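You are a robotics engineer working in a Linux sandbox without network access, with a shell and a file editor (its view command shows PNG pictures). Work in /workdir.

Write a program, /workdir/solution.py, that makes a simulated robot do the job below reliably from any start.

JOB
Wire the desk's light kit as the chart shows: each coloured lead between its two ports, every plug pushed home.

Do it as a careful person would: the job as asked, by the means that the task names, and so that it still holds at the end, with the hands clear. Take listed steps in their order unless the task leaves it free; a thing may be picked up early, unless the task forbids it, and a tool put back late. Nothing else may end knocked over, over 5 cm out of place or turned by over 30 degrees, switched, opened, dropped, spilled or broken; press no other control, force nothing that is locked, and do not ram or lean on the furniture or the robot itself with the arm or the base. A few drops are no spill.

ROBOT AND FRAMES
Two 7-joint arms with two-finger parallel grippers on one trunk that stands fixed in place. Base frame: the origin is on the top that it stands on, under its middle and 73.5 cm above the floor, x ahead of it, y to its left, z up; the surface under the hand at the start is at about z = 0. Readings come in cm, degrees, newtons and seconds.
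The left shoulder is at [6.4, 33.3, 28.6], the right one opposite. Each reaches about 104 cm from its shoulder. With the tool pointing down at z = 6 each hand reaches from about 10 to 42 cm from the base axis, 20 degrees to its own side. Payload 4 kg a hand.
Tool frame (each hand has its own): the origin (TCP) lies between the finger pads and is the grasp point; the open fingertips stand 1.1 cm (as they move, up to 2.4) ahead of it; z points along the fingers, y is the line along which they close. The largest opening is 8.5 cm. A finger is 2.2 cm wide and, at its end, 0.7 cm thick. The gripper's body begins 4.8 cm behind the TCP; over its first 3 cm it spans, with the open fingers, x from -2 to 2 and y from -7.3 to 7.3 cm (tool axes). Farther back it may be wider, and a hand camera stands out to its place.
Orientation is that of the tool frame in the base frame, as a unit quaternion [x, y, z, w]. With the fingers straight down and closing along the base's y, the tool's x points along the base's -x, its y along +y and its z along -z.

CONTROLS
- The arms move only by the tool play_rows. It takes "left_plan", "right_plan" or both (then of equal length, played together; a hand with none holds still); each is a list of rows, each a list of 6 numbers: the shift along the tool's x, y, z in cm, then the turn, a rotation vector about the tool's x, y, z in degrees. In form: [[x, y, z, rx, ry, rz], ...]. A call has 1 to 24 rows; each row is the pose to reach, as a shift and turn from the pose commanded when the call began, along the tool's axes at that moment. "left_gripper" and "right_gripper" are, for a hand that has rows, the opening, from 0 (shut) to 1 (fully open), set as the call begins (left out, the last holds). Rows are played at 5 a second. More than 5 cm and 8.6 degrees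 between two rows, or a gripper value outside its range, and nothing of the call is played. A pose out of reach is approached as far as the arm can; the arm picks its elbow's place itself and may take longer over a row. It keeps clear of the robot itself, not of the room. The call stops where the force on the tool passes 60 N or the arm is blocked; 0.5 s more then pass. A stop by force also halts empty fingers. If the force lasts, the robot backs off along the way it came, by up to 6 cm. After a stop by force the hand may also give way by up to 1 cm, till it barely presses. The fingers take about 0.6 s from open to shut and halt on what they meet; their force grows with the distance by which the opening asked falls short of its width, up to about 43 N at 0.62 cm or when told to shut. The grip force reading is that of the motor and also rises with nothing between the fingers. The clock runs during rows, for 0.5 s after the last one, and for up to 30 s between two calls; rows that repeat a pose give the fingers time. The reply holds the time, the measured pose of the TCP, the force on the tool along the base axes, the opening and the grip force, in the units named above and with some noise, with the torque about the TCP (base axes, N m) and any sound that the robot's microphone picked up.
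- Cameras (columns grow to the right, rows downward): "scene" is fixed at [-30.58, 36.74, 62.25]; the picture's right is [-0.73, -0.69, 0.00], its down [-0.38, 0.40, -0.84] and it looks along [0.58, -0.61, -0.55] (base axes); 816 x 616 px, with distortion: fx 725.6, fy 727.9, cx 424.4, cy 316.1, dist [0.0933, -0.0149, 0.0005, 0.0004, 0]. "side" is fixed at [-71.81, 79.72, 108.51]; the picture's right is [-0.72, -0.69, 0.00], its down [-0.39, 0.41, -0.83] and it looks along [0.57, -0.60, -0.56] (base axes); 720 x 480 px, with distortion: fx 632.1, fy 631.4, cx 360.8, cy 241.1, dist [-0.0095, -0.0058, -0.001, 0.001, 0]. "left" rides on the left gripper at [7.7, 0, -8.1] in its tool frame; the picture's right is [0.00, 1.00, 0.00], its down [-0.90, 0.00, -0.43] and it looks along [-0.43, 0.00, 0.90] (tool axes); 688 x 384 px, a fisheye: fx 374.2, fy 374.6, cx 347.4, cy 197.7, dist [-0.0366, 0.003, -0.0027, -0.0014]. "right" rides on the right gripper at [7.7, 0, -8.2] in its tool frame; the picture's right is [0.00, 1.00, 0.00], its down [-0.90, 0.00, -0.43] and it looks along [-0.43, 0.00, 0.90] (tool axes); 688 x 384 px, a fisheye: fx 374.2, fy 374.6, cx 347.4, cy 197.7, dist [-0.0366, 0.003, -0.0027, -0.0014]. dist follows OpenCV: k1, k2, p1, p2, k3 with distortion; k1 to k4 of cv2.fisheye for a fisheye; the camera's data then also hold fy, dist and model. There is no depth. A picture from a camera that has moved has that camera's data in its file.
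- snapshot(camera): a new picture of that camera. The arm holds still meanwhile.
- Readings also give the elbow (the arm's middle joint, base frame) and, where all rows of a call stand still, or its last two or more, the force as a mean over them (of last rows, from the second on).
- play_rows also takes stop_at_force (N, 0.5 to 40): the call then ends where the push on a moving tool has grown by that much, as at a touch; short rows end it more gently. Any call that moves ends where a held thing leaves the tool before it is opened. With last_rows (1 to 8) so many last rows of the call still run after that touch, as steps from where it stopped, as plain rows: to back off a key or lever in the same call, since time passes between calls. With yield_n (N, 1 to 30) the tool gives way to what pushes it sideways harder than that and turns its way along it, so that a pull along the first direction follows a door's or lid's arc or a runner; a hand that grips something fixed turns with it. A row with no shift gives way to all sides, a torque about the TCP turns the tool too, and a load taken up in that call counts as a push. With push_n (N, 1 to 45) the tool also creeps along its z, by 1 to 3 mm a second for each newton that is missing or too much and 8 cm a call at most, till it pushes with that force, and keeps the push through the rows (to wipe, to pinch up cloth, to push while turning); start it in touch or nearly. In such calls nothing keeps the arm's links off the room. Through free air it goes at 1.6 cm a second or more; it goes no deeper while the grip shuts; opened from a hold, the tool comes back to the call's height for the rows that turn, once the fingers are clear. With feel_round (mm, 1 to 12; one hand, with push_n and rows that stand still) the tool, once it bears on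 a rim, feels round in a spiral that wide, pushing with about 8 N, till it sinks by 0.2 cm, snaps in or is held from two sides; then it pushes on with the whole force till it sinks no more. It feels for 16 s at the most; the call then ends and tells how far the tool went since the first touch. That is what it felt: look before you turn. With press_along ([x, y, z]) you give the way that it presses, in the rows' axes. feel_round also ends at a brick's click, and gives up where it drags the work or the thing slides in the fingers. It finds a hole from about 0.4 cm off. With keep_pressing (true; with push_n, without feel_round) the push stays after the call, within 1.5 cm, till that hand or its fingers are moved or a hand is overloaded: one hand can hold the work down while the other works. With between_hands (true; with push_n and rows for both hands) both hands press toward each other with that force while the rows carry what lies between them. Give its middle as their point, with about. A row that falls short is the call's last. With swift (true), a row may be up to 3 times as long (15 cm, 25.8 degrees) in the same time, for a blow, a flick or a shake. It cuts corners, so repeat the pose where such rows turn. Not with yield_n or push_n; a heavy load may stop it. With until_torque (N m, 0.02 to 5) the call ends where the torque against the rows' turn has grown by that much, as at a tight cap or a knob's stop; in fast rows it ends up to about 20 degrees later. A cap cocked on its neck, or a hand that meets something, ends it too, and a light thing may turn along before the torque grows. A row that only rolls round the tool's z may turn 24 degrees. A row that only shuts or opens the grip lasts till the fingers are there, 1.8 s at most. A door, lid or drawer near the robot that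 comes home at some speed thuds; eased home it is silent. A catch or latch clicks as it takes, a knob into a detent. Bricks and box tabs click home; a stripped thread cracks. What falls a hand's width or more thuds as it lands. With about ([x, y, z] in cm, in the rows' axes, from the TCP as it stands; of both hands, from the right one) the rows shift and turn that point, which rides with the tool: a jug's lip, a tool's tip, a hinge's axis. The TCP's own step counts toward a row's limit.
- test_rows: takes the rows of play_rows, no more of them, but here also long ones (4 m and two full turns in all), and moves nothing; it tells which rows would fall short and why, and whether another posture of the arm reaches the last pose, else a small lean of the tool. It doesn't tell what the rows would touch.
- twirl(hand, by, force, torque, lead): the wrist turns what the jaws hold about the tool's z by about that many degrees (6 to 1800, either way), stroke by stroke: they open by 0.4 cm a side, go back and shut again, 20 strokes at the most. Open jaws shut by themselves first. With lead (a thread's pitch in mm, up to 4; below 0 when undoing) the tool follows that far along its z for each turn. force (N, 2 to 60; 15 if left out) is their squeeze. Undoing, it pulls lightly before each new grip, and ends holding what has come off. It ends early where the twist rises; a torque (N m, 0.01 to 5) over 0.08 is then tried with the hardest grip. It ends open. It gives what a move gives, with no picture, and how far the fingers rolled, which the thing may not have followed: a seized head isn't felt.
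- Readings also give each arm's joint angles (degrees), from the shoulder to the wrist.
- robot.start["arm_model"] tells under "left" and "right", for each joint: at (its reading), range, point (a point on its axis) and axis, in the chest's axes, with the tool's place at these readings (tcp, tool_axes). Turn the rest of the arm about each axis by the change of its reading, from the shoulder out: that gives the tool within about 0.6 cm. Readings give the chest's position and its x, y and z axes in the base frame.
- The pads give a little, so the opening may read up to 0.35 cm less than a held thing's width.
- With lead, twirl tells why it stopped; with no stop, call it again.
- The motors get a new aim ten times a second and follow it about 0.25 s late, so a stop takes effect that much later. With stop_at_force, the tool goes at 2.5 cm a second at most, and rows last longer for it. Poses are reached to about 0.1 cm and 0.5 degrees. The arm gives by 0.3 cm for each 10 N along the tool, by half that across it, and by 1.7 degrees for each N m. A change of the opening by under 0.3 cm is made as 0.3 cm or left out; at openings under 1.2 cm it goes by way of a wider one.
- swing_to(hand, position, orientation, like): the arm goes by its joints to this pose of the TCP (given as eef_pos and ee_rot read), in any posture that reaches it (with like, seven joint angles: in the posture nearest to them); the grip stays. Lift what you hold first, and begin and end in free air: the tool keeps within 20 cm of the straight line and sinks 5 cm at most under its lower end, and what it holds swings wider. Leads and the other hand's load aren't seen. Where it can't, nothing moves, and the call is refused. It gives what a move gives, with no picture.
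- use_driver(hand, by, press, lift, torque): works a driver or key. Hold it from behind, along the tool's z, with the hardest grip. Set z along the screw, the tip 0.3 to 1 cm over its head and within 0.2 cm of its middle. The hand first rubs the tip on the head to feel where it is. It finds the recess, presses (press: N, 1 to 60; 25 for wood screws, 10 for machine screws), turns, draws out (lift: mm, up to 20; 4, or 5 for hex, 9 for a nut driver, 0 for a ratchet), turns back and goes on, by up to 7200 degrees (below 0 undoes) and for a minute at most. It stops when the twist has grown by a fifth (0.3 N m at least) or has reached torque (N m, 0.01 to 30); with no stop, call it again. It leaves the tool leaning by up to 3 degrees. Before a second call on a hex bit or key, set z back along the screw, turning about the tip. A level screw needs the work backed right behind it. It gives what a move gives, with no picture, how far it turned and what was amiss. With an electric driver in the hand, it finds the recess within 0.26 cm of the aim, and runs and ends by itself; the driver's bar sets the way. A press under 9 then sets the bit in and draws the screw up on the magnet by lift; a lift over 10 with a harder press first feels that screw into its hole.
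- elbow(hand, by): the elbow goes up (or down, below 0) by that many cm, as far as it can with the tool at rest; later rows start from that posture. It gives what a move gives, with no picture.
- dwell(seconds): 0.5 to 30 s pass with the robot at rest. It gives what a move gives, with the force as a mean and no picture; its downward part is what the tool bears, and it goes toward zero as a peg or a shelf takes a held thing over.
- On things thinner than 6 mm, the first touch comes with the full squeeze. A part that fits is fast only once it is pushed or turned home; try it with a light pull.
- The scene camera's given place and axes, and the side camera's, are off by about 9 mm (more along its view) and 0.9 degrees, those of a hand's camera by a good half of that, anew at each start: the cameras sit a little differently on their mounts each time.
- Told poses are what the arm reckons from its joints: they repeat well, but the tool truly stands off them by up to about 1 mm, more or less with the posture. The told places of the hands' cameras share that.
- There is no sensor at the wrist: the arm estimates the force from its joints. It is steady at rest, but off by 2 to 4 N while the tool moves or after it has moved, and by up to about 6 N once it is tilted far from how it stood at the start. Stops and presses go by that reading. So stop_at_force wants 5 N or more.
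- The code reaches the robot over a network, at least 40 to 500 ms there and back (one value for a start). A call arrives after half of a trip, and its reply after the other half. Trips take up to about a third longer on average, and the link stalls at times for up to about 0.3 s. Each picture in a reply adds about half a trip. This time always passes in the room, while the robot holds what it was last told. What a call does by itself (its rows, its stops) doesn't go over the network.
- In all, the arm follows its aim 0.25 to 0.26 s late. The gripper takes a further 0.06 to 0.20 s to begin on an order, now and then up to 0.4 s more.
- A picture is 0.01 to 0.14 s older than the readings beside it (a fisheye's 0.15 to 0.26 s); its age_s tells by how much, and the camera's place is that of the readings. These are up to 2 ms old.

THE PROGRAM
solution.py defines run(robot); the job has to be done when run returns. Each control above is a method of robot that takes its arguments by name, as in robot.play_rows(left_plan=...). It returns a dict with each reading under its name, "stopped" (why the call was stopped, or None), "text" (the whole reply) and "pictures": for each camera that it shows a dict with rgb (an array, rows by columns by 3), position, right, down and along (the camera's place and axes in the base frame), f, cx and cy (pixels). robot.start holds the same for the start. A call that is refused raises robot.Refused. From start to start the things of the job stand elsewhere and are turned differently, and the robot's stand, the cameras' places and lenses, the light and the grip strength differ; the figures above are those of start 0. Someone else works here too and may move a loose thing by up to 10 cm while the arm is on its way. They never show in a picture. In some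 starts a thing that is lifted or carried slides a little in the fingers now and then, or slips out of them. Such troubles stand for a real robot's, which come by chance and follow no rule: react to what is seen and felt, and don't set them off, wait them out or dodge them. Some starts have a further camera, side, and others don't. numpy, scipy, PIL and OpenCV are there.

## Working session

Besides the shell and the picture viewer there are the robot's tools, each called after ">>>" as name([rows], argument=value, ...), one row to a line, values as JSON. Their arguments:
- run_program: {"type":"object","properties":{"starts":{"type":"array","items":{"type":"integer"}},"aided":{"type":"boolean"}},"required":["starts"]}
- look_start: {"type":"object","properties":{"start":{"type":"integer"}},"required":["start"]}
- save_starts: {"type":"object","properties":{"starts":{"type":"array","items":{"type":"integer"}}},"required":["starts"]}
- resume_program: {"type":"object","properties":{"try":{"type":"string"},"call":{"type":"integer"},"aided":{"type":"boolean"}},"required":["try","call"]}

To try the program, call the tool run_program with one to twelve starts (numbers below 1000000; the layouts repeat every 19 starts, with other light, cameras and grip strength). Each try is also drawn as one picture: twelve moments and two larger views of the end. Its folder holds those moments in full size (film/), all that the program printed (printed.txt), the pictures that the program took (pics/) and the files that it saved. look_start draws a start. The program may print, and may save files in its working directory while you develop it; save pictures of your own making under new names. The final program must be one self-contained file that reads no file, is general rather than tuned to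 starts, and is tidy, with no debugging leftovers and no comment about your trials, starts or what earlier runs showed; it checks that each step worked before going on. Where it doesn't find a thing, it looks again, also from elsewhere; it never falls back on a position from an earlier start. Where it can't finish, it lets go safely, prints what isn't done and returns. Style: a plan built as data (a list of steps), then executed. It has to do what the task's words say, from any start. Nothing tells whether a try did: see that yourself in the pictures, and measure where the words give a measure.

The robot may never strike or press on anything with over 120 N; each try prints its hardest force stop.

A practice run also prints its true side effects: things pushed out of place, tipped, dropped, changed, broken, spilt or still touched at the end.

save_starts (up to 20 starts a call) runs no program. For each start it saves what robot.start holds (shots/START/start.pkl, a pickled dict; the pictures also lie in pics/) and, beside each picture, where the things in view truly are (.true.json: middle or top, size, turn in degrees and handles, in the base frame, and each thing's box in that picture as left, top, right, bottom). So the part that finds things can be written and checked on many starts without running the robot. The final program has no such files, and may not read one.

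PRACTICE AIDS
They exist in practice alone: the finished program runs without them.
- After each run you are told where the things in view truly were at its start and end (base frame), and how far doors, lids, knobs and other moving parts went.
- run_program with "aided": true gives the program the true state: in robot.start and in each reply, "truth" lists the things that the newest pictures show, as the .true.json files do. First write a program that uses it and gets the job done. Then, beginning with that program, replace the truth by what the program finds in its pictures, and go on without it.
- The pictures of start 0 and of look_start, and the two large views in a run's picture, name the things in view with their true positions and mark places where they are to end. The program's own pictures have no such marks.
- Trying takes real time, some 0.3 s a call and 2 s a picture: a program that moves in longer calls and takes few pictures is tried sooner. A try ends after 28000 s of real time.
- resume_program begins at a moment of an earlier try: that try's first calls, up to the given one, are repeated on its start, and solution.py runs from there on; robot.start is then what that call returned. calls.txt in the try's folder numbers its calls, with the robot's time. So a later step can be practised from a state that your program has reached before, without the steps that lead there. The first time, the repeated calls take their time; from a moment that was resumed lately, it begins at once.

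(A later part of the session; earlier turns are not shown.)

```bash
cd /workdir && cat t58.py && cat t55.py && cat t16.py && cat build.py && cat patchlib.py
```

```text
from dev import *
C=pickle.load(open('cross.pkl','rb'))
def gap(views,line,k,w):
    across=unit(np.cross(np.gradient(line,axis=0),UP));o=float(sys.argv[2])
    points=line+np.multiply.outer(np.linspace(-o,o,5),across);near=slice(max(k-5,0),k+6)
    total=0
    for view in views:
        colours=cv2.cvtColor(view.at(view.rgb,points),cv2.COLOR_RGB2YCrCb)*[1,w,w];ok=view.at(view.open_sight,points)[2]>0.99
        if ok[near].all():
            miss=np.linalg.norm(colours[:,near]-np.median(colours[2,ok],0),axis=2).min(0)
            total+=miss.max()*(35/np.linalg.norm(line[k]-view.p))**4
    return total
ims=[];n=0;w=float(sys.argv[1])
for q,c in enumerate(C):
    V=[mk(s) for s in c['S']];a,b=gap(V,c['mine'],c['i'],w),gap(V,c['theirs'],c['j'],w)
    if (a>b)!=c['old'] or max(a,b)<1.25*min(a,b):
        p=c['mine'][c['i']];v=min(V,key=lambda v:np.linalg.norm(v.p-p))
        im=cv2.resize(cv2.getRectSubPix(u8(v.rgb),(40,40),tuple(v.pixels(p).astype(float))),(170,170),interpolation=cv2.INTER_CUBIC)
        top=lambda u:(c['b'] if u else c['a'])[:3]
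        cv2.putText(im,f"{q} old {top(c['old'])}",(2,13),0,0.5,(255,255,255),1,cv2.LINE_AA);cv2.putText(im,f"new {top(a>b)} {max(a,b)/(min(a,b)+.01):.1f}",(2,165),0,0.5,(255,255,255),1,cv2.LINE_AA);ims.append(im)
    n+=(a>b)!=c['old']
print(len(C),'differ',n,'shown',len(ims));tile(ims[:64],8)
from t16 import *
for run,idx in (('023_start362',[16,17]),('021_start343',[16,17]),('022_start1',[16,17])):
    J,V,S=replay(run,idx);print(run,J.under)
    a,b=J.leads['red'],J.leads['black']
    mine, theirs = (resample(np.vstack([x.plugs[0].centre, x.cord, x.plugs[1].centre]), 0.15) for x in (a,b))
    apart = np.linalg.norm(mine[:, None, :2] - theirs[None, :, :2], axis=2);i, j = np.unravel_index(np.argmin(apart), apart.shape)
    print(mine[i],theirs[j],apart[i,j])
    for v in V: print('  red',v.at(v.shades['red'],mine[None,i-6:i+7])[0].round(1),'\n  dark',v.at(v.shades['dark'],theirs[None,j-6:j+7])[0].round(1))
from dev import *
import dev
class Rb: start=pickle.load(open('shots/0/start.pkl','rb'))
def replay(run,idx,quiet=True):
    S=shots(run);J=Job(Rb);J.calibrated=J.hands
    for h in J.hands: h.board=Board(*[s for s in S[:max(idx)+1] if s['side']==h.side and s['board']][-1]['board'])
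    for h in J.hands:
        if h.side==S[idx[0]]['side']: J.hand=h;h.joints=S[idx[-1]]['q']
        else: h.joints=h.rest_joints
    V=[mk(S[k]) for k in idx];l=dev.log
    import re
    txt=open(f'runs/{run}/log.txt').read();txt=txt[txt.index(f'SHOT {idx[-1]} '):];txt=txt[:txt.index('  under')]
    J.clicks=Counter(m[0] for m in re.findall(r'port ([A-Z0-9 ]+?) (-?\d+\.\d+) (\S+) True',txt))
    if quiet: dev.log=lambda *a:0
    J.seated=J.plugged(V);J.leads={c:find_lead(V,J.hand.board,c,[p for p in J.seated if p.colour==c]) for c in WIRING};dev.log=l
    f={c:L for c,L in J.leads.items() if L.plugs}
    J.under={c:{o for o in f if o!=c and lies_under(V,f[c],f[o])} for c in f}
    return J,V,S
if __name__=='__main__':
    run=sys.argv[1];idx=list(map(int,sys.argv[2].split(',')))
    J,V,S=replay(run,idx,len(sys.argv)<4);t=time.time()
    w=Planner(J.hands,J.hand,J.leads,J.under,Counter(),[]).choose();print(time.time()-t,J.under)
    for c in w[:3]: print('->',c.plug.colour,c.port,c.hand.side,c.grasp[0],c.grasp[1][:,2],c.goal[0],c.cord_point,round(c.cost,1),c.opening,c.roll,c.posture.round())
    ims=[]
    for v in V:
        im=overlay(v,J.leads.values(),2)
        if w:
            for (p,R),col in((w[0].grasp,(0,255,0)),(w[0].goal,(0,255,255))):
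                for sg in(1,-1):
                    q=p+np.array([[-1.1,sg*w[0].opening/2,2.4],[1.1,sg*w[0].opening/2,2.4]])@R.T
                    cv2.polylines(im,[np.round(v.pixels(q)*2).astype(np.int32)],False,col,2)
        ims.append(im)
    tile(ims,1)
import glob,sys,re
final=len(sys.argv)>1
s=''.join(open(f).read() for f in sorted(glob.glob('/workdir/src/[a-w]_*.py')))
if final:
    s=''.join(l for l in s.splitlines(True) if not re.match(r'\s*(log|dump)\(',l))
else: s+=open('/workdir/src/y_dev.py').read()
compile(s,'solution.py','exec')
open('/workdir/solution.py','w').write(s)
print(len(s.splitlines()),'lines')
def sub(f,*pairs):
    p='/workdir/src/'+f; s=open(p).read()
    for a,b in zip(pairs[::2],pairs[1::2]):
        assert s.count(a)==1,(f,a,s.count(a))
        s=s.replace(a,b)
    open(p,'w').write(s)
```

```bash
cd /workdir && cat src/a_head.py src/b_arm.py src/c_view.py
```

```text
"""Wires the desk light kit as its chart shows.

The hands' cameras find the board and are calibrated on its ports. Then, till all eight plugs are seen to be home, the
robot looks over the desk, lists the steps of one carry and does them: a plug is taken to its port and pushed in till
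it clicks, or a lead that can't be taken as it lies is first laid elsewhere. Lengths are in cm, angles in degrees.
"""
from collections import Counter
from dataclasses import dataclass, field, replace
from functools import cache, cached_property
from itertools import product

import cv2
import numpy as np
from scipy import ndimage
from scipy.optimize import least_squares
from scipy.spatial.transform import Rotation as Rot

UP = np.array([0.0, 0.0, 1.0])


def unit(v):
    v = np.asarray(v, float)
    return v / np.maximum(np.linalg.norm(v, axis=-1, keepdims=True), 1e-9)


def bearing_of(v):
    return np.degrees(np.arctan2(v[1], v[0]))


def turn(yaw=0.0, pitch=0.0, roll=0.0):
    """Frame whose x points along yaw, nose raised by pitch, rolled about that x (degrees)."""
    return Rot.from_euler("ZYX", [yaw, -pitch, roll], degrees=True).as_matrix()


def tool_down(yaw=0.0, lean=0.0, roll=0.0):
    """Tool axes with the fingers down, the camera facing along yaw, the tips leaning forward."""
    return turn(yaw, 0, roll) @ turn(0, lean) @ np.diag([-1.0, 1.0, -1.0])


# ---------------------------------------------------------------- the arms

HOVER = 9.0  # how far back from a grasp the hand stops to look

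# Balls (x, y, z, radius) that wrap the hand and wrist, in the tool frame, and the mast, in the base frame.
HAND_BALLS = np.array([[0, 0, -1, 1.7], [0, 4.2, -6, 2.2], [0, -4.2, -6, 2.2], [0, 0, -10.5, 4.0],
                       [7.9, 0, -9.0, 2.4], [-6.5, 0, -11, 2.2], [6, 2.4, -17, 2.8], [6, -2.4, -17, 2.8],
                       [0, 0, -17, 4.0], [0, 0, -24, 4.0], [0, 0, -31, 4.8]])
MAST_BALLS = np.array([[0, 0, 3, 4.8], [0, 0, 7.5, 4.5], [4, 0, 10, 3.3], [-5, 0, 10, 4]]
                      + [[(12 - z) * 0.18, 0, z, 2.4] for z in range(15, 80, 5)] + [[-12, 0, 88, 9]])


def with_radius(points, radius):
    return np.concatenate([points, np.broadcast_to(radius, points.shape[:-1])[..., None]], -1)


def gaps(a, b):
    """Smallest gap between two batches of balls."""
    d = np.linalg.norm(a[..., :, None, :3] - b[..., None, :, :3], axis=-1)
    return (d - a[..., :, None, 3] - b[..., None, :, 3]).min((-1, -2))


def hand_balls(p, R):
    """The balls round the hand for a batch of tool poses."""
    centres = p[:, None] + HAND_BALLS[:, :3] @ R.transpose(0, 2, 1)
    return with_radius(centres, HAND_BALLS[:, 3])


class Chain:
    """Kinematics of one arm, for batches of joint angles in degrees."""

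    def __init__(self, start, side):
        model = start["arm_model"][side]
        origin, axes = np.array(start["chest position"]), np.array(start["chest axes"]).T
        self.at = np.array(model["at"])
        self.low, self.high = np.array(model["range"]).T
        self.points = np.array(model["point"]) @ axes.T + origin
        self.axes = unit(np.array(model["axis"]) @ axes.T)
        self.tcp = axes @ model["tcp"] + origin
        self.tool = axes @ np.array(model["tool_axes"]).T
        self.wrist = np.linalg.norm(self.tcp - self.points[5])
        self.skew = np.array([np.cross(np.eye(3), a) for a in self.axes])
        self.skew2 = self.skew @ self.skew

    def forward(self, q):
        """The tool's place and axes, and a point on each joint's axis with its direction."""
        angle = np.radians(q - self.at)[:, :, None, None]
        steps = np.eye(3) + np.sin(angle) * self.skew + (1 - np.cos(angle)) * self.skew2
        R, shift = np.tile(np.eye(3), (len(q), 1, 1)), 0.0
        points, axes = np.empty((2, len(q), 7, 3))
        for i in range(7):
            points[:, i], axes[:, i] = R @ self.points[i] + shift, R @ self.axes[i]
            R = R @ steps[:, i]
            shift = points[:, i] - R @ self.points[i]
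        return R @ self.tcp + shift, R @ self.tool, points, axes

    def solve(self, q, p, R, rounds):
        """Damped least squares towards the poses; joints near their ends are eased away from them."""
        for k in range(rounds + 1):
            here, facing, points, axes = self.forward(q)
            twist = Rot.from_matrix(R @ facing.transpose(0, 2, 1)).as_rotvec()
            error = np.c_[p - here, 20 * twist]
            if k == rounds:
                return q, np.linalg.norm(error, axis=1)
            Jt = np.concatenate([np.cross(axes, here[:, None] - points), 20 * axes], 2)
            J = Jt.transpose(0, 2, 1)
            ease = np.maximum(0, self.low + 20 - q) - np.maximum(0, q - self.high + 20)
            ease = np.radians(ease) * [0.4, 0.4, 0.4, 0, 0.4, 0.4, 0.4] * (k < rounds - 2)
            rest = error[..., None] - J @ ease[..., None]
            step = (Jt @ np.linalg.solve(J @ Jt + 0.5 * np.eye(6), rest))[..., 0] + ease
            step /= np.maximum(1, np.abs(step).max(1) / 0.4)[:, None]
            q = np.clip(q + np.degrees(step), self.low, self.high)

    def balls(self, q):
        """Balls round the hand, the forearm and the upper arm with its column."""
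        p, R, points, _ = self.forward(q)

        def line(i, j, ts):
            return points[:, None, i] + np.array(ts)[:, None] * (points[:, None, j] - points[:, None, i])

        forearm = with_radius(line(3, 5, [0.2, 0.4, 0.6, 0.8]), 4.4)
        upper = with_radius(line(1, 3, np.linspace(0, 1, 7)), [6, 5.5, 5, 4.5, 5, 5.5, 6])
        column = with_radius(line(0, 1, [-1, -0.5, 0, 0.5]), 4.8)
        return hand_balls(p, R), forearm, upper, column

    def strain(self, q, others):
        """How awkward the postures are (0 is easy, 100 and more impossible) among the other balls."""
        hand, forearm, upper, column = self.balls(q)
        room = np.minimum(gaps(np.concatenate([hand, forearm, upper], 1), others),
                          gaps(hand, np.concatenate([upper[:, :4], column], 1)))
        spare = np.minimum(q - self.low, self.high - q) * [1, 1, 1, 3, 1, 1, 1]
        elbow = upper[:, -1, 2]
        return (np.maximum(0, 1 - spare / 25) ** 2).sum(1) * 12 + np.maximum(0, 4 - room) ** 2 * 0.8 \
            + np.maximum(0, 62 - elbow) ** 2 * 0.01 + np.maximum(0, 10 - q[:, 5]) * 0.1 \
            + 100 * ((room < 0.3) | (elbow < 32) | (spare.min(1) < 1.5))

    def seeds(self, p):
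        """Elbow-up guesses for a tool near p: the elbow to either side, the wrist rolled either way."""
        bearing = bearing_of(p - self.points[0])
        sense = np.sign(self.axes[0, 2])
        return np.array([[sense * (bearing + side), 25, -sense * side * 1.2, 100, 0, 60, roll]
                         for side in (-60, -25, 25, 60) for roll in (-100, 0, 100)], float)

    def postures(self, paths, others, now):
        """For paths of poses: the easiest joint angles to start each with, coming from now, and its strain."""
        p, R = (np.array([[pose[part] for pose in path] for path in paths]) for part in (0, 1))
        q = np.array([np.vstack([self.seeds(start), now]) for start in p[:, 0]])
        count = q.shape[1]
        p, R, q = np.repeat(p, count, 0), np.repeat(R, count, 0), q.reshape(-1, 7)
        strains = []
        for k in range(p.shape[1]):
            q, miss = self.solve(q, p[:, k], R[:, k], 10 if k else 30)
            first = first if k else q
            strains.append(self.strain(q, others) + 100 * (miss > 0.1))
        strain = (np.max(strains, 0) + np.mean(strains, 0) + 0.015 * abs(first - now).max(1)).reshape(-1, count)
        return first.reshape(-1, count, 7)[np.arange(len(paths)), strain.argmin(1)], strain.min(1)


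class Hand:
    """One arm of the robot: keeps its last readings and the pose that it was told to hold."""

    def __init__(self, robot, side):
        self.robot, self.side, self.chain = robot, side, Chain(robot.start, side)
        self.outward = 1 if side == "left" else -1
        self.mount, self.mat_colours, self.board, self.clicked = np.zeros(6), np.zeros((0, 3)), None, False
        self.note(robot.start)
        self.aim = self.pose
        self.base = self.chain.points[0] * [1, 1, 0]
        self.rest = self.base + [20, 22 * self.outward, 36], tool_down(180)
        self.rest_joints = self.chain.postures([[self.rest]], MAST_BALLS, self.joints)[0][0]
        self.rest_balls = np.vstack([balls[0] for balls in self.chain.balls(self.rest_joints[None])]) + [0, 0, 0, 1.2]
        self.obstacles = MAST_BALLS

    def note(self, reply):
        """Keeps this arm's readings from a reply, and whether a plug was heard to click."""
        read = {k[len(self.side) + 1:]: v for k, v in reply.items() if k.startswith(self.side + "_")}
        self.pose = np.array(read["eef_pos"], float), Rot.from_quat(read["ee_rot"]).as_matrix()
        self.joints = np.array(read["joint angles"], float)
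        self.width, self.force = read["width"], np.array(read["ft_force"], float)
        self.clicked = self.clicked or "snap" in str(reply.get("heard"))
        self.reply = reply

    def ease(self, p, R):
        """A quick test of a batch of poses: how many centimetres they are from being out of reach or in the way."""
        span = np.linalg.norm(p - R[..., 2] * self.chain.wrist - self.chain.points[1], axis=-1)
        return np.minimum.reduce([span - 25.2, 72.8 - span, gaps(hand_balls(p, R), self.obstacles) - 0.3])

    def ease_from_above(self, p, R):
        """The same for grasps, with the poses from which the hand looks at them."""
        return np.minimum(self.ease(p, R), self.ease(p - HOVER * R[:, :, 2], R))

    def look(self):
        reply = self.robot.snapshot(camera=self.side)
        dump(self, reply)
        view = View(reply["pictures"][self.side], self.pose, self.width, self.mount, self.mat_colours)
        self.mat_colours = view.mat_colours
        return view

    def row(self, p, R):
        """A pose as a shift and turn from the pose last commanded."""
        at, facing = self.aim
        return np.r_[facing.T @ (p - at), Rot.from_matrix(facing.T @ R).as_rotvec(degrees=True)].tolist()

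    def play(self, poses, grip=None, **options):
        """Plays up to 24 poses as rows. True if nothing stopped them."""
        options[self.side + "_plan"] = [self.row(*pose) for pose in poses]
        if grip is not None:
            options[self.side + "_gripper"] = float(np.clip(grip / 8.5, 0, 1))
        self.note(self.robot.play_rows(**options))
        log('      play', self.side, len(poses), grip, poses[-1][0], self.pose[0], 'F', self.reply[self.side + '_ft_force'], 'w', self.width, self.reply.get('heard'), (self.reply['stopped'] or '')[:150], self.reply['clock'])
        whole = not self.reply["stopped"] and "out of reach" not in self.reply["text"]
        self.aim = poses[-1] if whole else self.pose
        return whole

    def move(self, *corners, step=4.0, settle=1, grip=None, **options):
        """Goes in straight lines through the corner poses. True if it arrived."""
        poses = spread([self.aim, *corners], step, 8.0)
        poses += poses[-1:] * settle
        return all(self.play(poses[i:i + 24], grip, **options) for i in range(0, len(poses), 24))

    def grip(self, opening):
        self.play([self.aim] * 3, opening)

    def raised(self, p, height):
        """A point that is lower than the height, lifted to it and drawn in so that it stays in reach."""
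        inward = (self.base + [24, 0, 0] - p) * max(0.0, 1 - 57 / np.linalg.norm((p - self.base)[:2]))
        return p if p[2] > height - 0.5 else np.r_[(p + inward)[:2], height]

    def glide(self, p):
        """Goes straight to a point without turning, if the arm can. True if it arrived."""
        pose = p, self.aim[1]
        return np.allclose(p, self.aim[0]) or (self.can_follow(pose) and self.move(pose))

    def can_follow(self, *corners):
        poses = spread([self.aim, *corners], 60.0, 60.0)
        answer = self.robot.test_rows(**{self.side + "_plan": [self.row(*pose) for pose in poses]})
        log('      test', answer['text'][:300]) if "fall short" in answer["text"] else 0
        return "fall short" not in answer["text"]

    def swing_is_clear(self, start, end):
        """Whether the hand stays over the things on the desk, and before its charts, between two postures."""
        x, _, z, radius = self.chain.balls(np.linspace(start, end, 25))[0].reshape(-1, 4).T
        return np.all(z - radius > np.where(x + radius > (self.board.x + 10.5 if self.board else 38), 29, 9.5))

    def travel(self, p, R, like=None):
        """Goes through free air to a pose, in an easy posture or the one given. True if it arrived."""
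        if like is None:
            (like,), (strain,) = self.chain.postures([[(p, R)]], self.obstacles, self.joints)
            if strain >= 100:
                return False
        for height in (0, 22, 30, 38):
            ends = np.array([self.raised(self.aim[0], height), self.raised(p, height)])
            q, miss = self.chain.solve(np.array([self.joints, like]), ends, np.array([self.aim[1], R]), 12)
            if miss.max() < 0.3 and self.swing_is_clear(*q) and self.glide(ends[0]) and self.swing(ends[1], R, q[1]):
                return self.glide(p)
        return self.can_follow((p, R)) and self.move((p, R))

    def swing(self, p, R, like):
        """Goes to a pose by the joints, in the posture nearest to the one given. True if it arrived."""
        try:
            self.note(self.robot.swing_to(hand=self.side, position=p.tolist(), like=like.tolist(),
                                          orientation=Rot.from_matrix(R).as_quat().tolist()))
        except self.robot.Refused as refusal:
            log('      refused', refusal)
            return False
        log('      swing', self.side, p, self.pose[0] - p, like.round(), self.joints.round(), self.reply['stopped'], self.reply['clock'])
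        arrived = np.linalg.norm(self.pose[0] - p) < 0.5
        self.aim = (p, R) if arrived else self.pose
        return arrived


def spread(corners, step, angle):
    """Poses along straight lines through the corners, at most step cm and angle degrees apart."""
    poses = []
    for (p0, R0), (p1, R1) in zip(corners, corners[1:]):
        twist = Rot.from_matrix(R0.T @ R1).as_rotvec(degrees=True)
        n = int(max(np.linalg.norm(np.subtract(p1, p0)) / step, np.linalg.norm(twist) / angle)) + 1
        poses += [(p0 + np.subtract(p1, p0) * t, R0 @ Rot.from_rotvec(twist * t, degrees=True).as_matrix())
                  for t in np.arange(1, n + 1) / n]
    return poses


# ---------------------------------------------------------------- pictures

CAMERA_PLACE, CAMERA_AXES = [7.7, 0, -8.15], np.array([[0, 1, 0], [-0.9, 0, -0.43], [-0.43, 0, 0.9]]).T


def fingertip(width):
    """How far the fingertips stand ahead of the TCP at this opening."""
    return np.sqrt(5.75 ** 2 - (width / 2 - 0.57) ** 2) - 3.32


def finger_boxes(width):
    """Low and high corners of boxes round the finger on the tool's +y side, from its pad to the gripper's body."""
    side, tip = width / 2, fingertip(width)
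    return np.array([[[-1.1, side, tip - 3.8], [1.1, side + 0.8, tip]],
                     [[-0.8, side + 0.7, tip - 4.6], [0.8, side + 1.5, tip - 0.9]],
                     [[-1.95, side + 0.1, -7.5], [1.95, side + 1.4, tip - 3.85]],
                     [[-1.35, side + 0.1, -7.5], [1.35, side + 3.2, tip - 4.5]],
                     [[-1.35, 1.0, -7.5], [1.35, side * 0.6 + 4.6, tip - 5.6]],
                     [[-2.0, 1.0, -12.0], [2.0, 7.3, -4.8]]])


def corners(low, high):
    return np.array([[x, y, z] for x in (low[0], high[0]) for y in (low[1], high[1]) for z in (low[2], high[2])])


def fill(image, pixels, value):
    """Paints the convex hull of the pixel positions."""
    hull = cv2.convexHull(np.clip(np.round(pixels * 16), -1e5, 1e5).astype(np.int32))
    cv2.fillConvexPoly(image, hull, value, shift=4)


class View:
    """A hand camera's picture, with the tool's pose, the camera's mount error and the colours seen on the mat."""

    def __init__(self, picture, tool, width, mount, mat_colours):
        self.picture, self.tool, self.width = picture, tool, width
        self.rgb = picture["rgb"].astype(np.float32)
        told = np.array([picture["right"], picture["down"], picture["along"]], float).T
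        self.told = np.array(picture["position"], float), Rot.from_matrix(told).as_matrix()
        self.focal = np.array([picture["f"], picture["fy"]])
        self.middle = np.array([picture["cx"], picture["cy"]])
        self.remount(mount)
        mat = grid(np.zeros(3), [1, 0, 0], np.arange(12, 26), [0, 1, 0], np.arange(-40, 10))
        self.mat_colours = np.vstack([mat_colours, self.at(self.rgb, mat)[self.at(self.open_sight, mat) > 0.99]])

    def remount(self, mount):
        p, R = self.told
        self.p, self.R = p + R @ mount[:3], R @ Rot.from_rotvec(mount[3:], degrees=True).as_matrix()

    def pixels(self, points):
        """Where points of the room show through the fisheye lens."""
        q = (np.asarray(points, float) - self.p) @ self.R
        r = np.maximum(np.hypot(q[..., 0], q[..., 1]), 1e-9)
        angle = np.minimum(np.arctan2(r, q[..., 2]), 1.3)
        stretch = np.polyval([*self.picture["dist"][::-1], 1.0], angle * angle)
        return self.middle + self.focal * q[..., :2] * (angle * stretch / r)[..., None]

    def at(self, image, points, outside=0.0):
        """Values of an image of this picture's size at a 2-d array of points in the room."""
        return cv2.remap(image, self.pixels(points).astype(np.float32), None, cv2.INTER_LINEAR,
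                         borderMode=cv2.BORDER_CONSTANT, borderValue=(outside,) * 3)

    @cached_property
    def open_sight(self):
        """1 where the gripper does not hide the room."""
        image = np.ones(self.rgb.shape[:2], np.float32)
        for low, high in finger_boxes(self.width):
            for mirror in ([1, 1, 1], [1, -1, 1]):
                points = corners(np.maximum(low, [-9, 0, -7]), high) * mirror
                fill(image, self.pixels(self.tool[0] + points @ self.tool[1].T), 0.0)
        return cv2.erode(image, np.ones((3, 3)))

    @cached_property
    def shades(self):
        """For each pixel, how much it looks like each kind of plastic, judged against the green mat."""
        rgb = cv2.GaussianBlur(self.rgb, (0, 0), 0.6)
        rgb = rgb / np.median(self.mat_colours, 0)
        mat = (rgb.max(2) < 1.07 * rgb.min(2)) & (rgb.min(2) > 0.4)
        r, g, b = (rgb / (np.median(rgb[mat], 0) if mat.any() else 1)).astype(np.float32).transpose(2, 0, 1)
        found = {"red": (r - g) / (r + g + 0.16) / 0.3,
                 "yellow": np.minimum((g - b) / (g + b + 0.16) / 0.2, (r - b) / (r + b + 0.16) / 0.26),
                 "blue": np.minimum((b - r) / (b + r + 0.16) / 0.28, (b - g) / (b + g + 0.16) / 0.2)}
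        found = {name: np.clip(image * 1.7 - 0.7, 0, 1) for name, image in found.items()}
        found["yellow"] *= 1 - found["red"]
        found["coloured"] = np.maximum.reduce(list(found.values()))
        plain = 1 - cv2.dilate(found["coloured"], np.ones((3, 3)))
        around = cv2.morphologyEx(cv2.GaussianBlur(np.minimum(g, 1.1), (0, 0), 2), cv2.MORPH_CLOSE, np.ones((41, 41)))
        found["dark"] = np.clip((0.82 - np.maximum.reduce([r, g, b]) / (around + 0.01)) / 0.3, 0, 1) * plain
        grey = cv2.GaussianBlur(((r + b) / 2 - g) / (g + 0.03), (0, 0), 0.8)
        found["black"] = np.clip(grey / 0.07 - 0.15, 0, 1) * plain
        return found


def grid(origin, row_axis, rows, column_axis, columns):
    """Points of a plane: origin + rows along one axis + columns along another."""
    return origin + np.multiply.outer(rows, row_axis)[:, None] + np.multiply.outer(columns, column_axis)[None]


def peak(score):
    """Row, column (between cells) and height of the highest point of a score map."""
    i, j = np.unravel_index(np.argmax(score), score.shape)
    if not (0 < i < score.shape[0] - 1 and 0 < j < score.shape[1] - 1):
        return float(i), float(j), -1.0

    def vertex(a, b, c):
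        return 0.5 * (a - c) / min(a - 2 * b + c, -1e-9)

    return i + vertex(*score[i - 1:i + 2, j]), j + vertex(*score[i, j - 1:j + 2]), float(score[i, j])
```

```bash
cd /workdir && cat src/e_board.py src/h_job.py
```

```text
# ---------------------------------------------------------------- the kit's board

# Each port's place along the board (to the left of DIMMER A) and how it looks.
PORTS = {"PAD": (27.0, "slot"), "POWER USB": (18.25, "framed slot"), "POWER 12 V": (12.25, "ring"),
         "DIMMER IN": (4.5, "hole"), "DIMMER A": (0.0, "hole"), "DIMMER B": (-4.5, "hole"),
         "SPOT": (-11.0, "hole"), "STRIP": (-17.15, "hole")}
PORT_HEIGHT = 3.7


@dataclass
class Board:
    """The board's frame: the origin on the table under DIMMER A, x into the ports, y to the left."""
    x: float
    y: float
    yaw: float

    @cached_property
    def axes(self):
        return turn(self.yaw)

    def world(self, points):
        return np.asarray(points, float) @ self.axes.T + [self.x, self.y, 0]

    def local(self, points):
        return (np.asarray(points, float) - [self.x, self.y, 0]) @ self.axes

    def port(self, name):
        return self.world([0, PORTS[name][0], PORT_HEIGHT])


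@cache
def port_template(look, cell, blur):
    """How a port looks from the front: a dark hole on a light face, or a light rim on a dark one."""
    half = 1.05 if "slot" in look else 0.7
    z, y = np.meshgrid(*[np.arange(-round(h / cell), round(h / cell) + 1) * cell for h in (0.62, half)],
                       indexing="ij")
    outside = np.maximum(abs(y) - 0.66, abs(z) - 0.3) if "slot" in look else np.hypot(y, z) - 0.34
    shade = np.exp(-((outside - 0.06) / 0.06) ** 2) if look in ("ring", "framed slot") \
        else np.clip(outside / cell + 0.5, 0, 1)
    return cv2.GaussianBlur(shade.astype(np.float32), (0, 0), blur / cell)


def port_scores(view, look, centre, along, reach, cell):
    """How well a port of this look matches at each cell within reach (up, along) of a point on the port faces."""
    template = port_template(look, cell, round(0.0022 * np.linalg.norm(centre - view.p) + 0.01, 2))
    halves = np.array(template.shape) // 2 + np.round(np.divide(reach, cell))
    rows, columns = [np.arange(-n, n + 1) * cell for n in halves]
    patch = view.at(view.rgb.mean(2), grid(centre, UP, rows, along, columns))
    return np.nan_to_num(cv2.matchTemplate(patch, template, cv2.TM_CCOEFF_NORMED), posinf=0, neginf=0)


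def find_board(view):
    """The board's rough frame, from the row of ports that matches best anywhere in front of the robot."""
    cell, best = 0.08, (0.45, None)
    for x in np.arange(view.p[0] + 6, view.p[0] + 26, 0.5):
        centre = np.array([x, view.p[1], PORT_HEIGHT])
        scores = {look: cv2.dilate(port_scores(view, look, centre, [0, 1, 0], (1.8, 56), cell), np.ones((7, 9)))
                  for look in {look for _, look in PORTS.values()}}
        total = np.mean([np.roll(scores[look], -round(y / cell), 1) for y, look in PORTS.values()], 0)
        i, j = np.unravel_index(np.argmax(total), total.shape)
        if total[i, j] > best[0]:
            best = total[i, j], centre + cell * np.array([0, j - total.shape[1] // 2, i - total.shape[0] // 2])
    log('find_board', best)
    return None if best[1] is None else Board(best[1][0], best[1][1], 0.0)


def sight_ports(view, board, reach):
    """The ports that are seen within reach of where they should be: places on the board, and pixels."""
    cell, places, pixels = 0.04, [], []
    for name, (y, look) in PORTS.items():
        scores = port_scores(view, look, board.port(name), board.axes[:, 1], (reach, reach), cell)
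        i, j, score = peak(scores)
        middle = len(scores) // 2
        seen = board.world([0, y + cell * (j - middle), PORT_HEIGHT + cell * (i - middle)])
        if score > 0.7 and view.at(view.open_sight, seen[None, None]) > 0.99:
            places.append([0, y, PORT_HEIGHT])
            pixels.append(view.pixels(seen))
    return np.reshape(places, (-1, 3)), np.reshape(pixels, (-1, 2))


def adjust(views, owners, board):
    """Fits the ports in the views, which were taken by hand 0 or 1 as owners tells.

    Unknown are the board's frame, each camera's mount error, and how far each arm stands off its told poses, on the
    whole and at each view. Gives for each hand the mount error and the board's frame, or None if it fits badly.
    """
    likely = np.r_[10, 10, 5, np.tile([0.45] * 6 + [0.06] * 2, 2), [0.03] * 3 * len(views)]

    def fitted(x, k):
        own = x[3 + 8 * k:11 + 8 * k]
        return own[:6], Board(board.x + x[0] + own[6], board.y + x[1] + own[7], board.yaw + x[2])

    def misses(x):
        for view, k, shift, (places, pixels) in zip(views, owners, x[19:].reshape(-1, 3), sightings):
            mount, frame = fitted(x, k)
            view.remount(mount)
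            yield view.pixels(frame.world(places) + shift) - pixels

    def softened(x):
        miss = np.vstack(list(misses(x))).ravel() / 0.5
        return np.r_[miss / (1 + (miss / 2) ** 2) ** 0.25, x / likely]

    x = np.zeros(len(likely))
    for reach in (2.0, 1.0, 0.4):
        sightings = []
        for view, k in zip(views, owners):
            view.remount(fitted(x, k)[0])
            sightings.append(sight_ports(view, fitted(x, k)[1], reach))
        x = least_squares(softened, x, x_scale=likely, ftol=1e-4).x
    off = [np.linalg.norm(miss, axis=1) for miss in misses(x)]
    good = [[(miss < 1.2).sum() for miss, owner in zip(off, owners) if owner == k] for k in (0, 1)]
    log('adjust', good, [len(o) for o in off], np.median(np.concatenate(off)), *[(fitted(x, k)[0], np.array([*vars(fitted(x, k)[1]).values()])) for k in (0, 1)], abs(x[19:]).max())
    return [fitted(x, k) if sum(good[k]) >= 12 and np.count_nonzero(good[k]) >= 3 else None for k in (0, 1)]


# ---------------------------------------------------------------- the steps

# Views of the ports: the camera's yaw and lean, how far it is before them, and the end of the row that it favours.
PORT_VIEWS = [(90, 0, 10, 0), (50, 8, 13, 0), (0, 12, 15, 1), (0, 12, 15, -1), (-50, 8, 13, 0), (-90, 0, 10, 0)]
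MOST_CARRIES, MOST_SETBACKS = 45, 30


class Setback(Exception):
    """A step did not come off."""


def require(condition, trouble):
    if not condition:
        raise Setback(trouble)


def camera_at(p, R):
    """The tool pose that puts the hand's camera at p."""
    return p - R @ CAMERA_PLACE, R


class Job:
    """The steps of the job, and what is known between them. A step may return further steps to be done next."""

    def __init__(self, robot):
        self.left, self.right = self.hands = [Hand(robot, side) for side in ("left", "right")]
        for hand, other in (self.hands, self.hands[::-1]):
            hand.obstacles = np.vstack([MAST_BALLS, other.rest_balls])
        self.hand, self.port_views, self.calibrated, self.barred = self.right, [], [], []
        self.views, self.leads, self.under, self.tries, self.clicks = [], {}, {}, Counter(), Counter()
        self.carry, self.held, self.vain_looks = None, None, 0

    def missing(self):
        """The ports whose plugs were not seen to be home at the last look."""
        home = {plug.port for lead in self.leads.values() for plug in lead.plugs if plug.home}
        return [(colour, port) for colour, port in CONNECTIONS if port not in home]

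    def park(self):
        require(self.hand.travel(*self.hand.rest, self.hand.rest_joints), "the arm did not get to its resting place")

    def use(self, hand):
        """Hands the desk over to this arm."""
        if hand is not self.hand:
            self.park()
            self.hand = hand

    def seek_board(self):
        """Looks for the row of ports, from one place after another."""
        for x, y in [(17, -16), (14, 2), (20, -30), (11, -14), (24, -12)]:
            if self.hand.travel(*camera_at([x, y, 20], tool_down(0, 12))) and (board := find_board(self.hand.look())):
                self.left.board = self.right.board = board
                return
        raise Setback("the kit's board was not found")

    def view_ports(self):
        """Takes pictures of the empty ports from several sides, where this arm gets a good view with ease."""
        hand, board = self.hand, self.hand.board
        hand.grip(2)
        for yaw, lean, back, end in PORT_VIEWS:
            R, places = tool_down(yaw * hand.outward, lean), board.world([(-back, y, 20) for y in range(-27, 40, 3)])
            rays = np.array([board.port(name) for name in PORTS]) - places[:, None]
            across, down, ahead = np.moveaxis(rays @ R @ CAMERA_AXES, 2, 0)
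            in_picture = (abs(across) < 1.1 * ahead) & (abs(down) < 0.48 * ahead)
            shown = (in_picture & (np.linalg.norm(rays, axis=2) < 32)).sum(1)
            poses = [camera_at(place, R) for place in places]
            postures, strains = hand.chain.postures([[pose] for pose in poses], hand.obstacles, hand.joints)
            k = np.argmax(shown - 0.08 * strains + 0.15 * end * hand.outward * places[:, 1])
            if strains[k] < 100 and shown[k] and hand.travel(*poses[k], postures[k]):
                self.port_views.append((hand.look(), self.hands.index(hand)))

    def calibrate(self):
        """Works out where the ports are, and how each hand's camera sits on its mount."""
        require(self.port_views, "the ports were not seen")
        for hand, fit in zip(self.hands, adjust(*zip(*self.port_views), self.hand.board)):
            if fit:
                hand.mount, hand.board = fit
                self.calibrated.append(hand)
        require(self.calibrated, "the pictures of the ports do not agree")

    def plugged(self, views):
        """The plugs that are seen in their ports, and whether each is home.

        One that was not heard to click has to be seen fully in. One that clicked once must not stand out farther than
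        the others, which is the finer measure; if it was pushed in anew and clicked again, it need only look seated.
        """
        found = {}
        for colour, port in CONNECTIONS:
            plug, short = standing_out(views, self.hand.board, colour, port)
            log('   port', port, round(plug.quality, 2), round(short, 2), self.clicks[port] > 0)
            if plug.quality > (0.45 if self.clicks[port] else 0.75) and short < 1:
                found[plug] = short
            else:
                self.clicks[port] = 0
        limits = 0.1, min(0.25, np.median([0, *found.values()]) + 0.13), 0.25
        return [replace(plug, home=short < limits[min(self.clicks[plug.port], 2)]) for plug, short in found.items()]

    def survey(self):
        """Looks down on the desk till all the leads are made out, or there is no further place to look from."""
        if self.hand not in self.calibrated:
            self.use(self.calibrated[0])
        hand, board = self.hand, self.hand.board
        views = self.views = []
        for stations in ([(-1, 15, 36), (-1, -13, 36)], [(-6, 28, 32), (-6, 1, 32), (-6, -26, 32)]):
            places = board.world(stations)
            places[:, 1] = np.clip(places[:, 1], hand.base[1] - 58, hand.base[1] + 58)
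            for place in places[::1 if hand.aim[0][1] > places[:, 1].mean() else -1]:
                if hand.travel(*camera_at(place, tool_down(180, -5))):
                    if hand.width < 8:
                        hand.grip(8.5)
                    views.append(hand.look())
            require(views, "the arm did not get over the desk")
            seated = self.plugged(views)
            self.leads = {colour: find_lead(views, board, colour, [plug for plug in seated if plug.colour == colour])
                          for colour in WIRING}
            if all(lead.plugs and all(x.home or x.quality > 0.7 for x in lead.plugs) for lead in self.leads.values()):
                break
        found = {colour: lead for colour, lead in self.leads.items() if lead.plugs}
        self.under = {colour: {other for other in found if other != colour and lies_under(views, lead, found[other])}
                      for colour, lead in found.items()}
        log('  under', self.under)

    def decide(self):
        """Lists the steps of the next carry; none once the job is done."""
        if not self.missing() or sum(self.tries.values()) >= MOST_CARRIES:
            return []
        planner = Planner(self.calibrated, self.hand, self.leads, self.under, self.tries, self.barred)
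        ways = planner.choose()
        if not ways:
            self.tries["look"] += 1
            self.vain_looks += 1
            other = self.calibrated[self.calibrated.index(self.hand) - 1]
            return [(self.use, other), (self.survey,), (self.decide,)] if self.vain_looks < 4 else []
        first, self.vain_looks = ways[0], 0
        kind = "plug" if first.port else "unplug" if first.plug.home else "shift"
        self.tries[planner.port_for(first.plug), kind] += 1
        log('CARRY', first.plug.colour, first.port, first.hand.side, first.plug.centre, round(first.plug.yaw), 'grasp', first.grasp[0], first.grasp[1][:, 2], 'FWD' if first.grasp[1][:, 0] @ first.plug.axes[:, 0] < 0 else 'REV', 'goal', first.goal[0], first.cord_point, round(first.cost, 1), round(first.opening, 1), first.roll, first.posture.round())
        return [(self.use, first.hand), (self.approach, [way for way in ways if way.hand is first.hand][:4]),
                (self.take_aim,), (self.pinch,), (self.bring,), (self.push_home if first.port else self.set_down,),
                (self.let_go,), (self.survey,), (self.decide,)]

    def approach(self, ways):
        """Goes over the plug, for the first of these ways that the arm can follow to its end."""
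        for self.carry in ways:
            hover, *rest = self.carry.path(self.hand.board)
            self.hand.grip(self.carry.opening)
            if self.hand.travel(*hover, self.carry.posture) and self.hand.can_follow(*rest):
                return
            self.barred.append(self.carry)
        raise Setback("the arm can't follow the way")

    def take_aim(self):
        """Checks from close by that the lead still lies there, and corrects the grasp."""
        hand, carry = self.hand, self.carry
        view, old = hand.look(), carry.plug
        if carry.cord_point is None:
            plug = fit_plug([view], hand.board, old, [0.4, 0.4, 0, 0, 0, 8])
            log('    aim', plug.centre - old.centre, round(plug.yaw - old.yaw, 1), round(plug.quality, 2))
            moved = np.linalg.norm(plug.centre - old.centre)
            require(plug.quality > 0.65 and moved < 0.9, "the plug is not where it was")
            plug = plug if plug.port else tilted([*self.views, view], hand.board, plug)
            carry.plug, carry.grasp = plug, carried(carry.grasp, (old.centre, old.axes), (plug.centre, plug.axes))
        else:
            p, R = carry.grasp
            offset = cord_offset(view, hand.board, old.colour, carry.cord_point, R[:, 1])
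            log('    aim cord', offset)
            require(offset is not None, "the cord is not where it was")
            carry.grasp = p + offset * R[:, 1], R

    def pinch(self):
        """Lowers the fingers round the plug or cord and shuts them."""
        hand, carry = self.hand, self.carry
        p, R = carry.grasp
        hand.move((p - 6 * R[:, 2], R))
        arrived = hand.move((p, R), step=0.4, stop_at_force=7)
        require(np.linalg.norm(hand.pose[0] - p) < (0.4 if arrived else 0.25), "the fingers came down on something")
        hand.grip(0)
        self.held = Plug(carry.plug.colour, (carry.plug.centre - hand.pose[0]) @ R * [1, 0, 1], R.T @ carry.plug.axes)
        require(self.has_hold(), "the fingers did not close on what they were meant to")

    def has_hold(self):
        """Whether the opening is that of the plug or cord that should be in the fingers."""
        if self.carry.cord_point is not None:
            return 0.12 < self.hand.width < 0.8
        return abs(self.hand.width - 2 * half_body(self.held.colour)[1]) < 0.22

    def bring(self):
        """Lifts what is held and takes it over its goal, giving up if the cord is caught on something."""
        arrived = self.hand.move(*self.carry.path(self.hand.board)[2:-2], step=0.5, stop_at_force=12)
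        require(self.has_hold(), "it slipped out of the fingers")
        if not arrived:
            self.barred.append(self.carry)
            raise Setback("the lead is caught, or the arm can't go on")

    def set_down(self):
        """Lays the lead on the desk; the next survey shows how it came to lie."""
        self.hand.move(self.carry.goal, step=0.4, stop_at_force=7)
        self.hand.grip(max(self.carry.opening, self.carry.release))
        self.held = None

    def line_up(self, pitch):
        """Looks how the plug sits in the fingers. Gives the tool pose at which it is home, its nose up by pitch."""
        hand, (p, R) = self.hand, self.hand.pose
        if np.linalg.norm(hand.aim[0] - p) > 0.12:
            hand.aim = hand.pose
        believed = replace(self.held, centre=p + R @ self.held.centre, axes=R @ self.held.axes)
        plug = fit_plug([hand.look()], hand.board, believed, [0.3, 0, 0.15, 0, 0, 0])
        log('    held', (plug.centre - believed.centre) @ believed.axes, Rot.from_matrix(believed.axes.T @ plug.axes).as_rotvec(degrees=True), round(plug.quality, 2), 'believed', believed.centre)
        require(plug.quality > 0.4, "the plug is not seen in the fingers")
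        home = seated_plug(hand.board, plug.colour, self.carry.port)
        return carried((p, R), (plug.centre, plug.axes), (home.centre, home.axes @ turn(0, pitch, self.carry.roll)))

    def push_home(self):
        """Sets the plug to the port, feels for the hole if it bears on the rim, and pushes till it clicks."""
        hand, inward = self.hand, self.hand.board.axes[:, 0]
        lookout = hand.aim
        for pitch in (0, 7, -7):
            goal, R = self.line_up(pitch)

            def short():
                return (goal - hand.pose[0]) @ inward

            hand.clicked = False
            require(hand.move((goal - 1.6 * inward, R), step=0.5, stop_at_force=12), "the way to the port is barred")
            hand.move((goal + 1.2 * inward, R), step=0.25, stop_at_force=12)
            log('    touch', round(short(), 2), hand.pose[0] - goal)
            if 0.75 < short() < 1.5 and not hand.clicked and self.has_hold():
                hand.play([hand.aim] * 5, push_n=25, feel_round=4, press_along=(inward @ R).tolist())
                log('    felt', round(short(), 2), hand.pose[0] - goal)
            # The arm gives, so the push grows with the distance by which it is sent past the port. A stop by force
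            # draws the hand back a little, so there is one firm push even if the plug has clicked already.
            seat = hand.pose[0] + short() * inward
            for past in (1.3, 1.9, 2.5):
                if short() < 0.85 and self.has_hold() and -hand.force @ inward < 34:
                    hand.move((seat + past * inward, R), step=0.15, stop_at_force=36)
                    log('    pushed', round(short(), 2), hand.pose[0] - goal, hand.clicked)
                if hand.clicked:
                    break
            hand.move((seat - short() * inward, R), settle=0)
            require(self.has_hold(), "it slipped out of the fingers")
            self.clicks[self.carry.port] += hand.clicked
            if hand.clicked or short() < 0.1:
                self.held = None
                return
            drawn_out = seat - (short() + 2.5) * inward, R
            require(hand.move(drawn_out, lookout, step=0.4, stop_at_force=30), "the plug is stuck")
        raise Setback("the plug did not go in")

    def put_back(self):
        """After a setback, lays what the fingers still hold where it came from."""
        hand = self.hand
        if self.held is not None and hand.width > 0.12:
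            (p, R), (back, facing) = hand.aim, self.carry.grasp
            if self.carry.plug.port:
                back = back - hand.board.axes[:, 0] * 5 - UP * (PORT_HEIGHT - half_body(self.held.colour)[2])
            if np.linalg.norm(p - back) > 0.5:
                high = max(p[2], back[2] + 2)
                p = p - hand.board.axes[:, 0] * np.clip(hand.board.local(p)[0] + 4, 0, 2) * bool(self.carry.port)
                hand.move((p, R), (np.r_[back[:2], high], facing), (back, facing), step=0.5, stop_at_force=12)
        self.held = None

    def let_go(self):
        """Opens the fingers, no more than there is room for, and takes them up out of the leads."""
        hand = self.hand
        if hand.width < 1.9:
            hand.grip(max(hand.width + 1.0, self.carry.opening if self.carry else 0))
        p, R = hand.aim
        if p[2] < 10:
            hand.move((p - 5 * R[:, 2], R), step=1.5, settle=0)
        hand.move((np.r_[hand.aim[0][:2], max(hand.aim[0][2], 12)], hand.aim[1]), settle=0)
        if not hand.glide(hand.raised(hand.aim[0], 16)):
            hand.swing(hand.raised(hand.aim[0], 22), hand.aim[1], hand.joints)


def run(robot):
    job = Job(robot)
    opening = [(job.use, job.left), (job.seek_board,), (job.view_ports,), (job.use, job.right), (job.view_ports,),
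               (job.calibrate,), (job.use, job.left), (job.survey,), (job.decide,)]
    letting_go = [(job.put_back,), (job.let_go,)]
    recovery = letting_go + [(job.survey,), (job.decide,)]
    plan, setbacks = list(opening), 0
    while plan:
        step, *arguments = plan.pop(0)
        log(' step', step.__name__, job.hand.side, round(job.hand.reply['clock']))
        try:
            plan = (step(*arguments) or []) + plan
        except (Setback, robot.Refused) as setback:
            print(f"{step.__name__}: {setback}")
            log('SETBACK', step.__name__, setback)
            setbacks += 1
            if not job.calibrated:
                plan = list(opening) if setbacks < 3 else []
            elif setbacks < MOST_SETBACKS:
                plan = list(recovery)
            else:
                plan = list(letting_go) if setbacks == MOST_SETBACKS else []
    job.hand.travel(*job.hand.rest, job.hand.rest_joints)
    for colour, port in job.missing():
        print(f"Not done: the {colour} plug is not home in {port}.")
    if not job.missing():
        print("All four leads are wired as the chart shows, with every plug home.")
```

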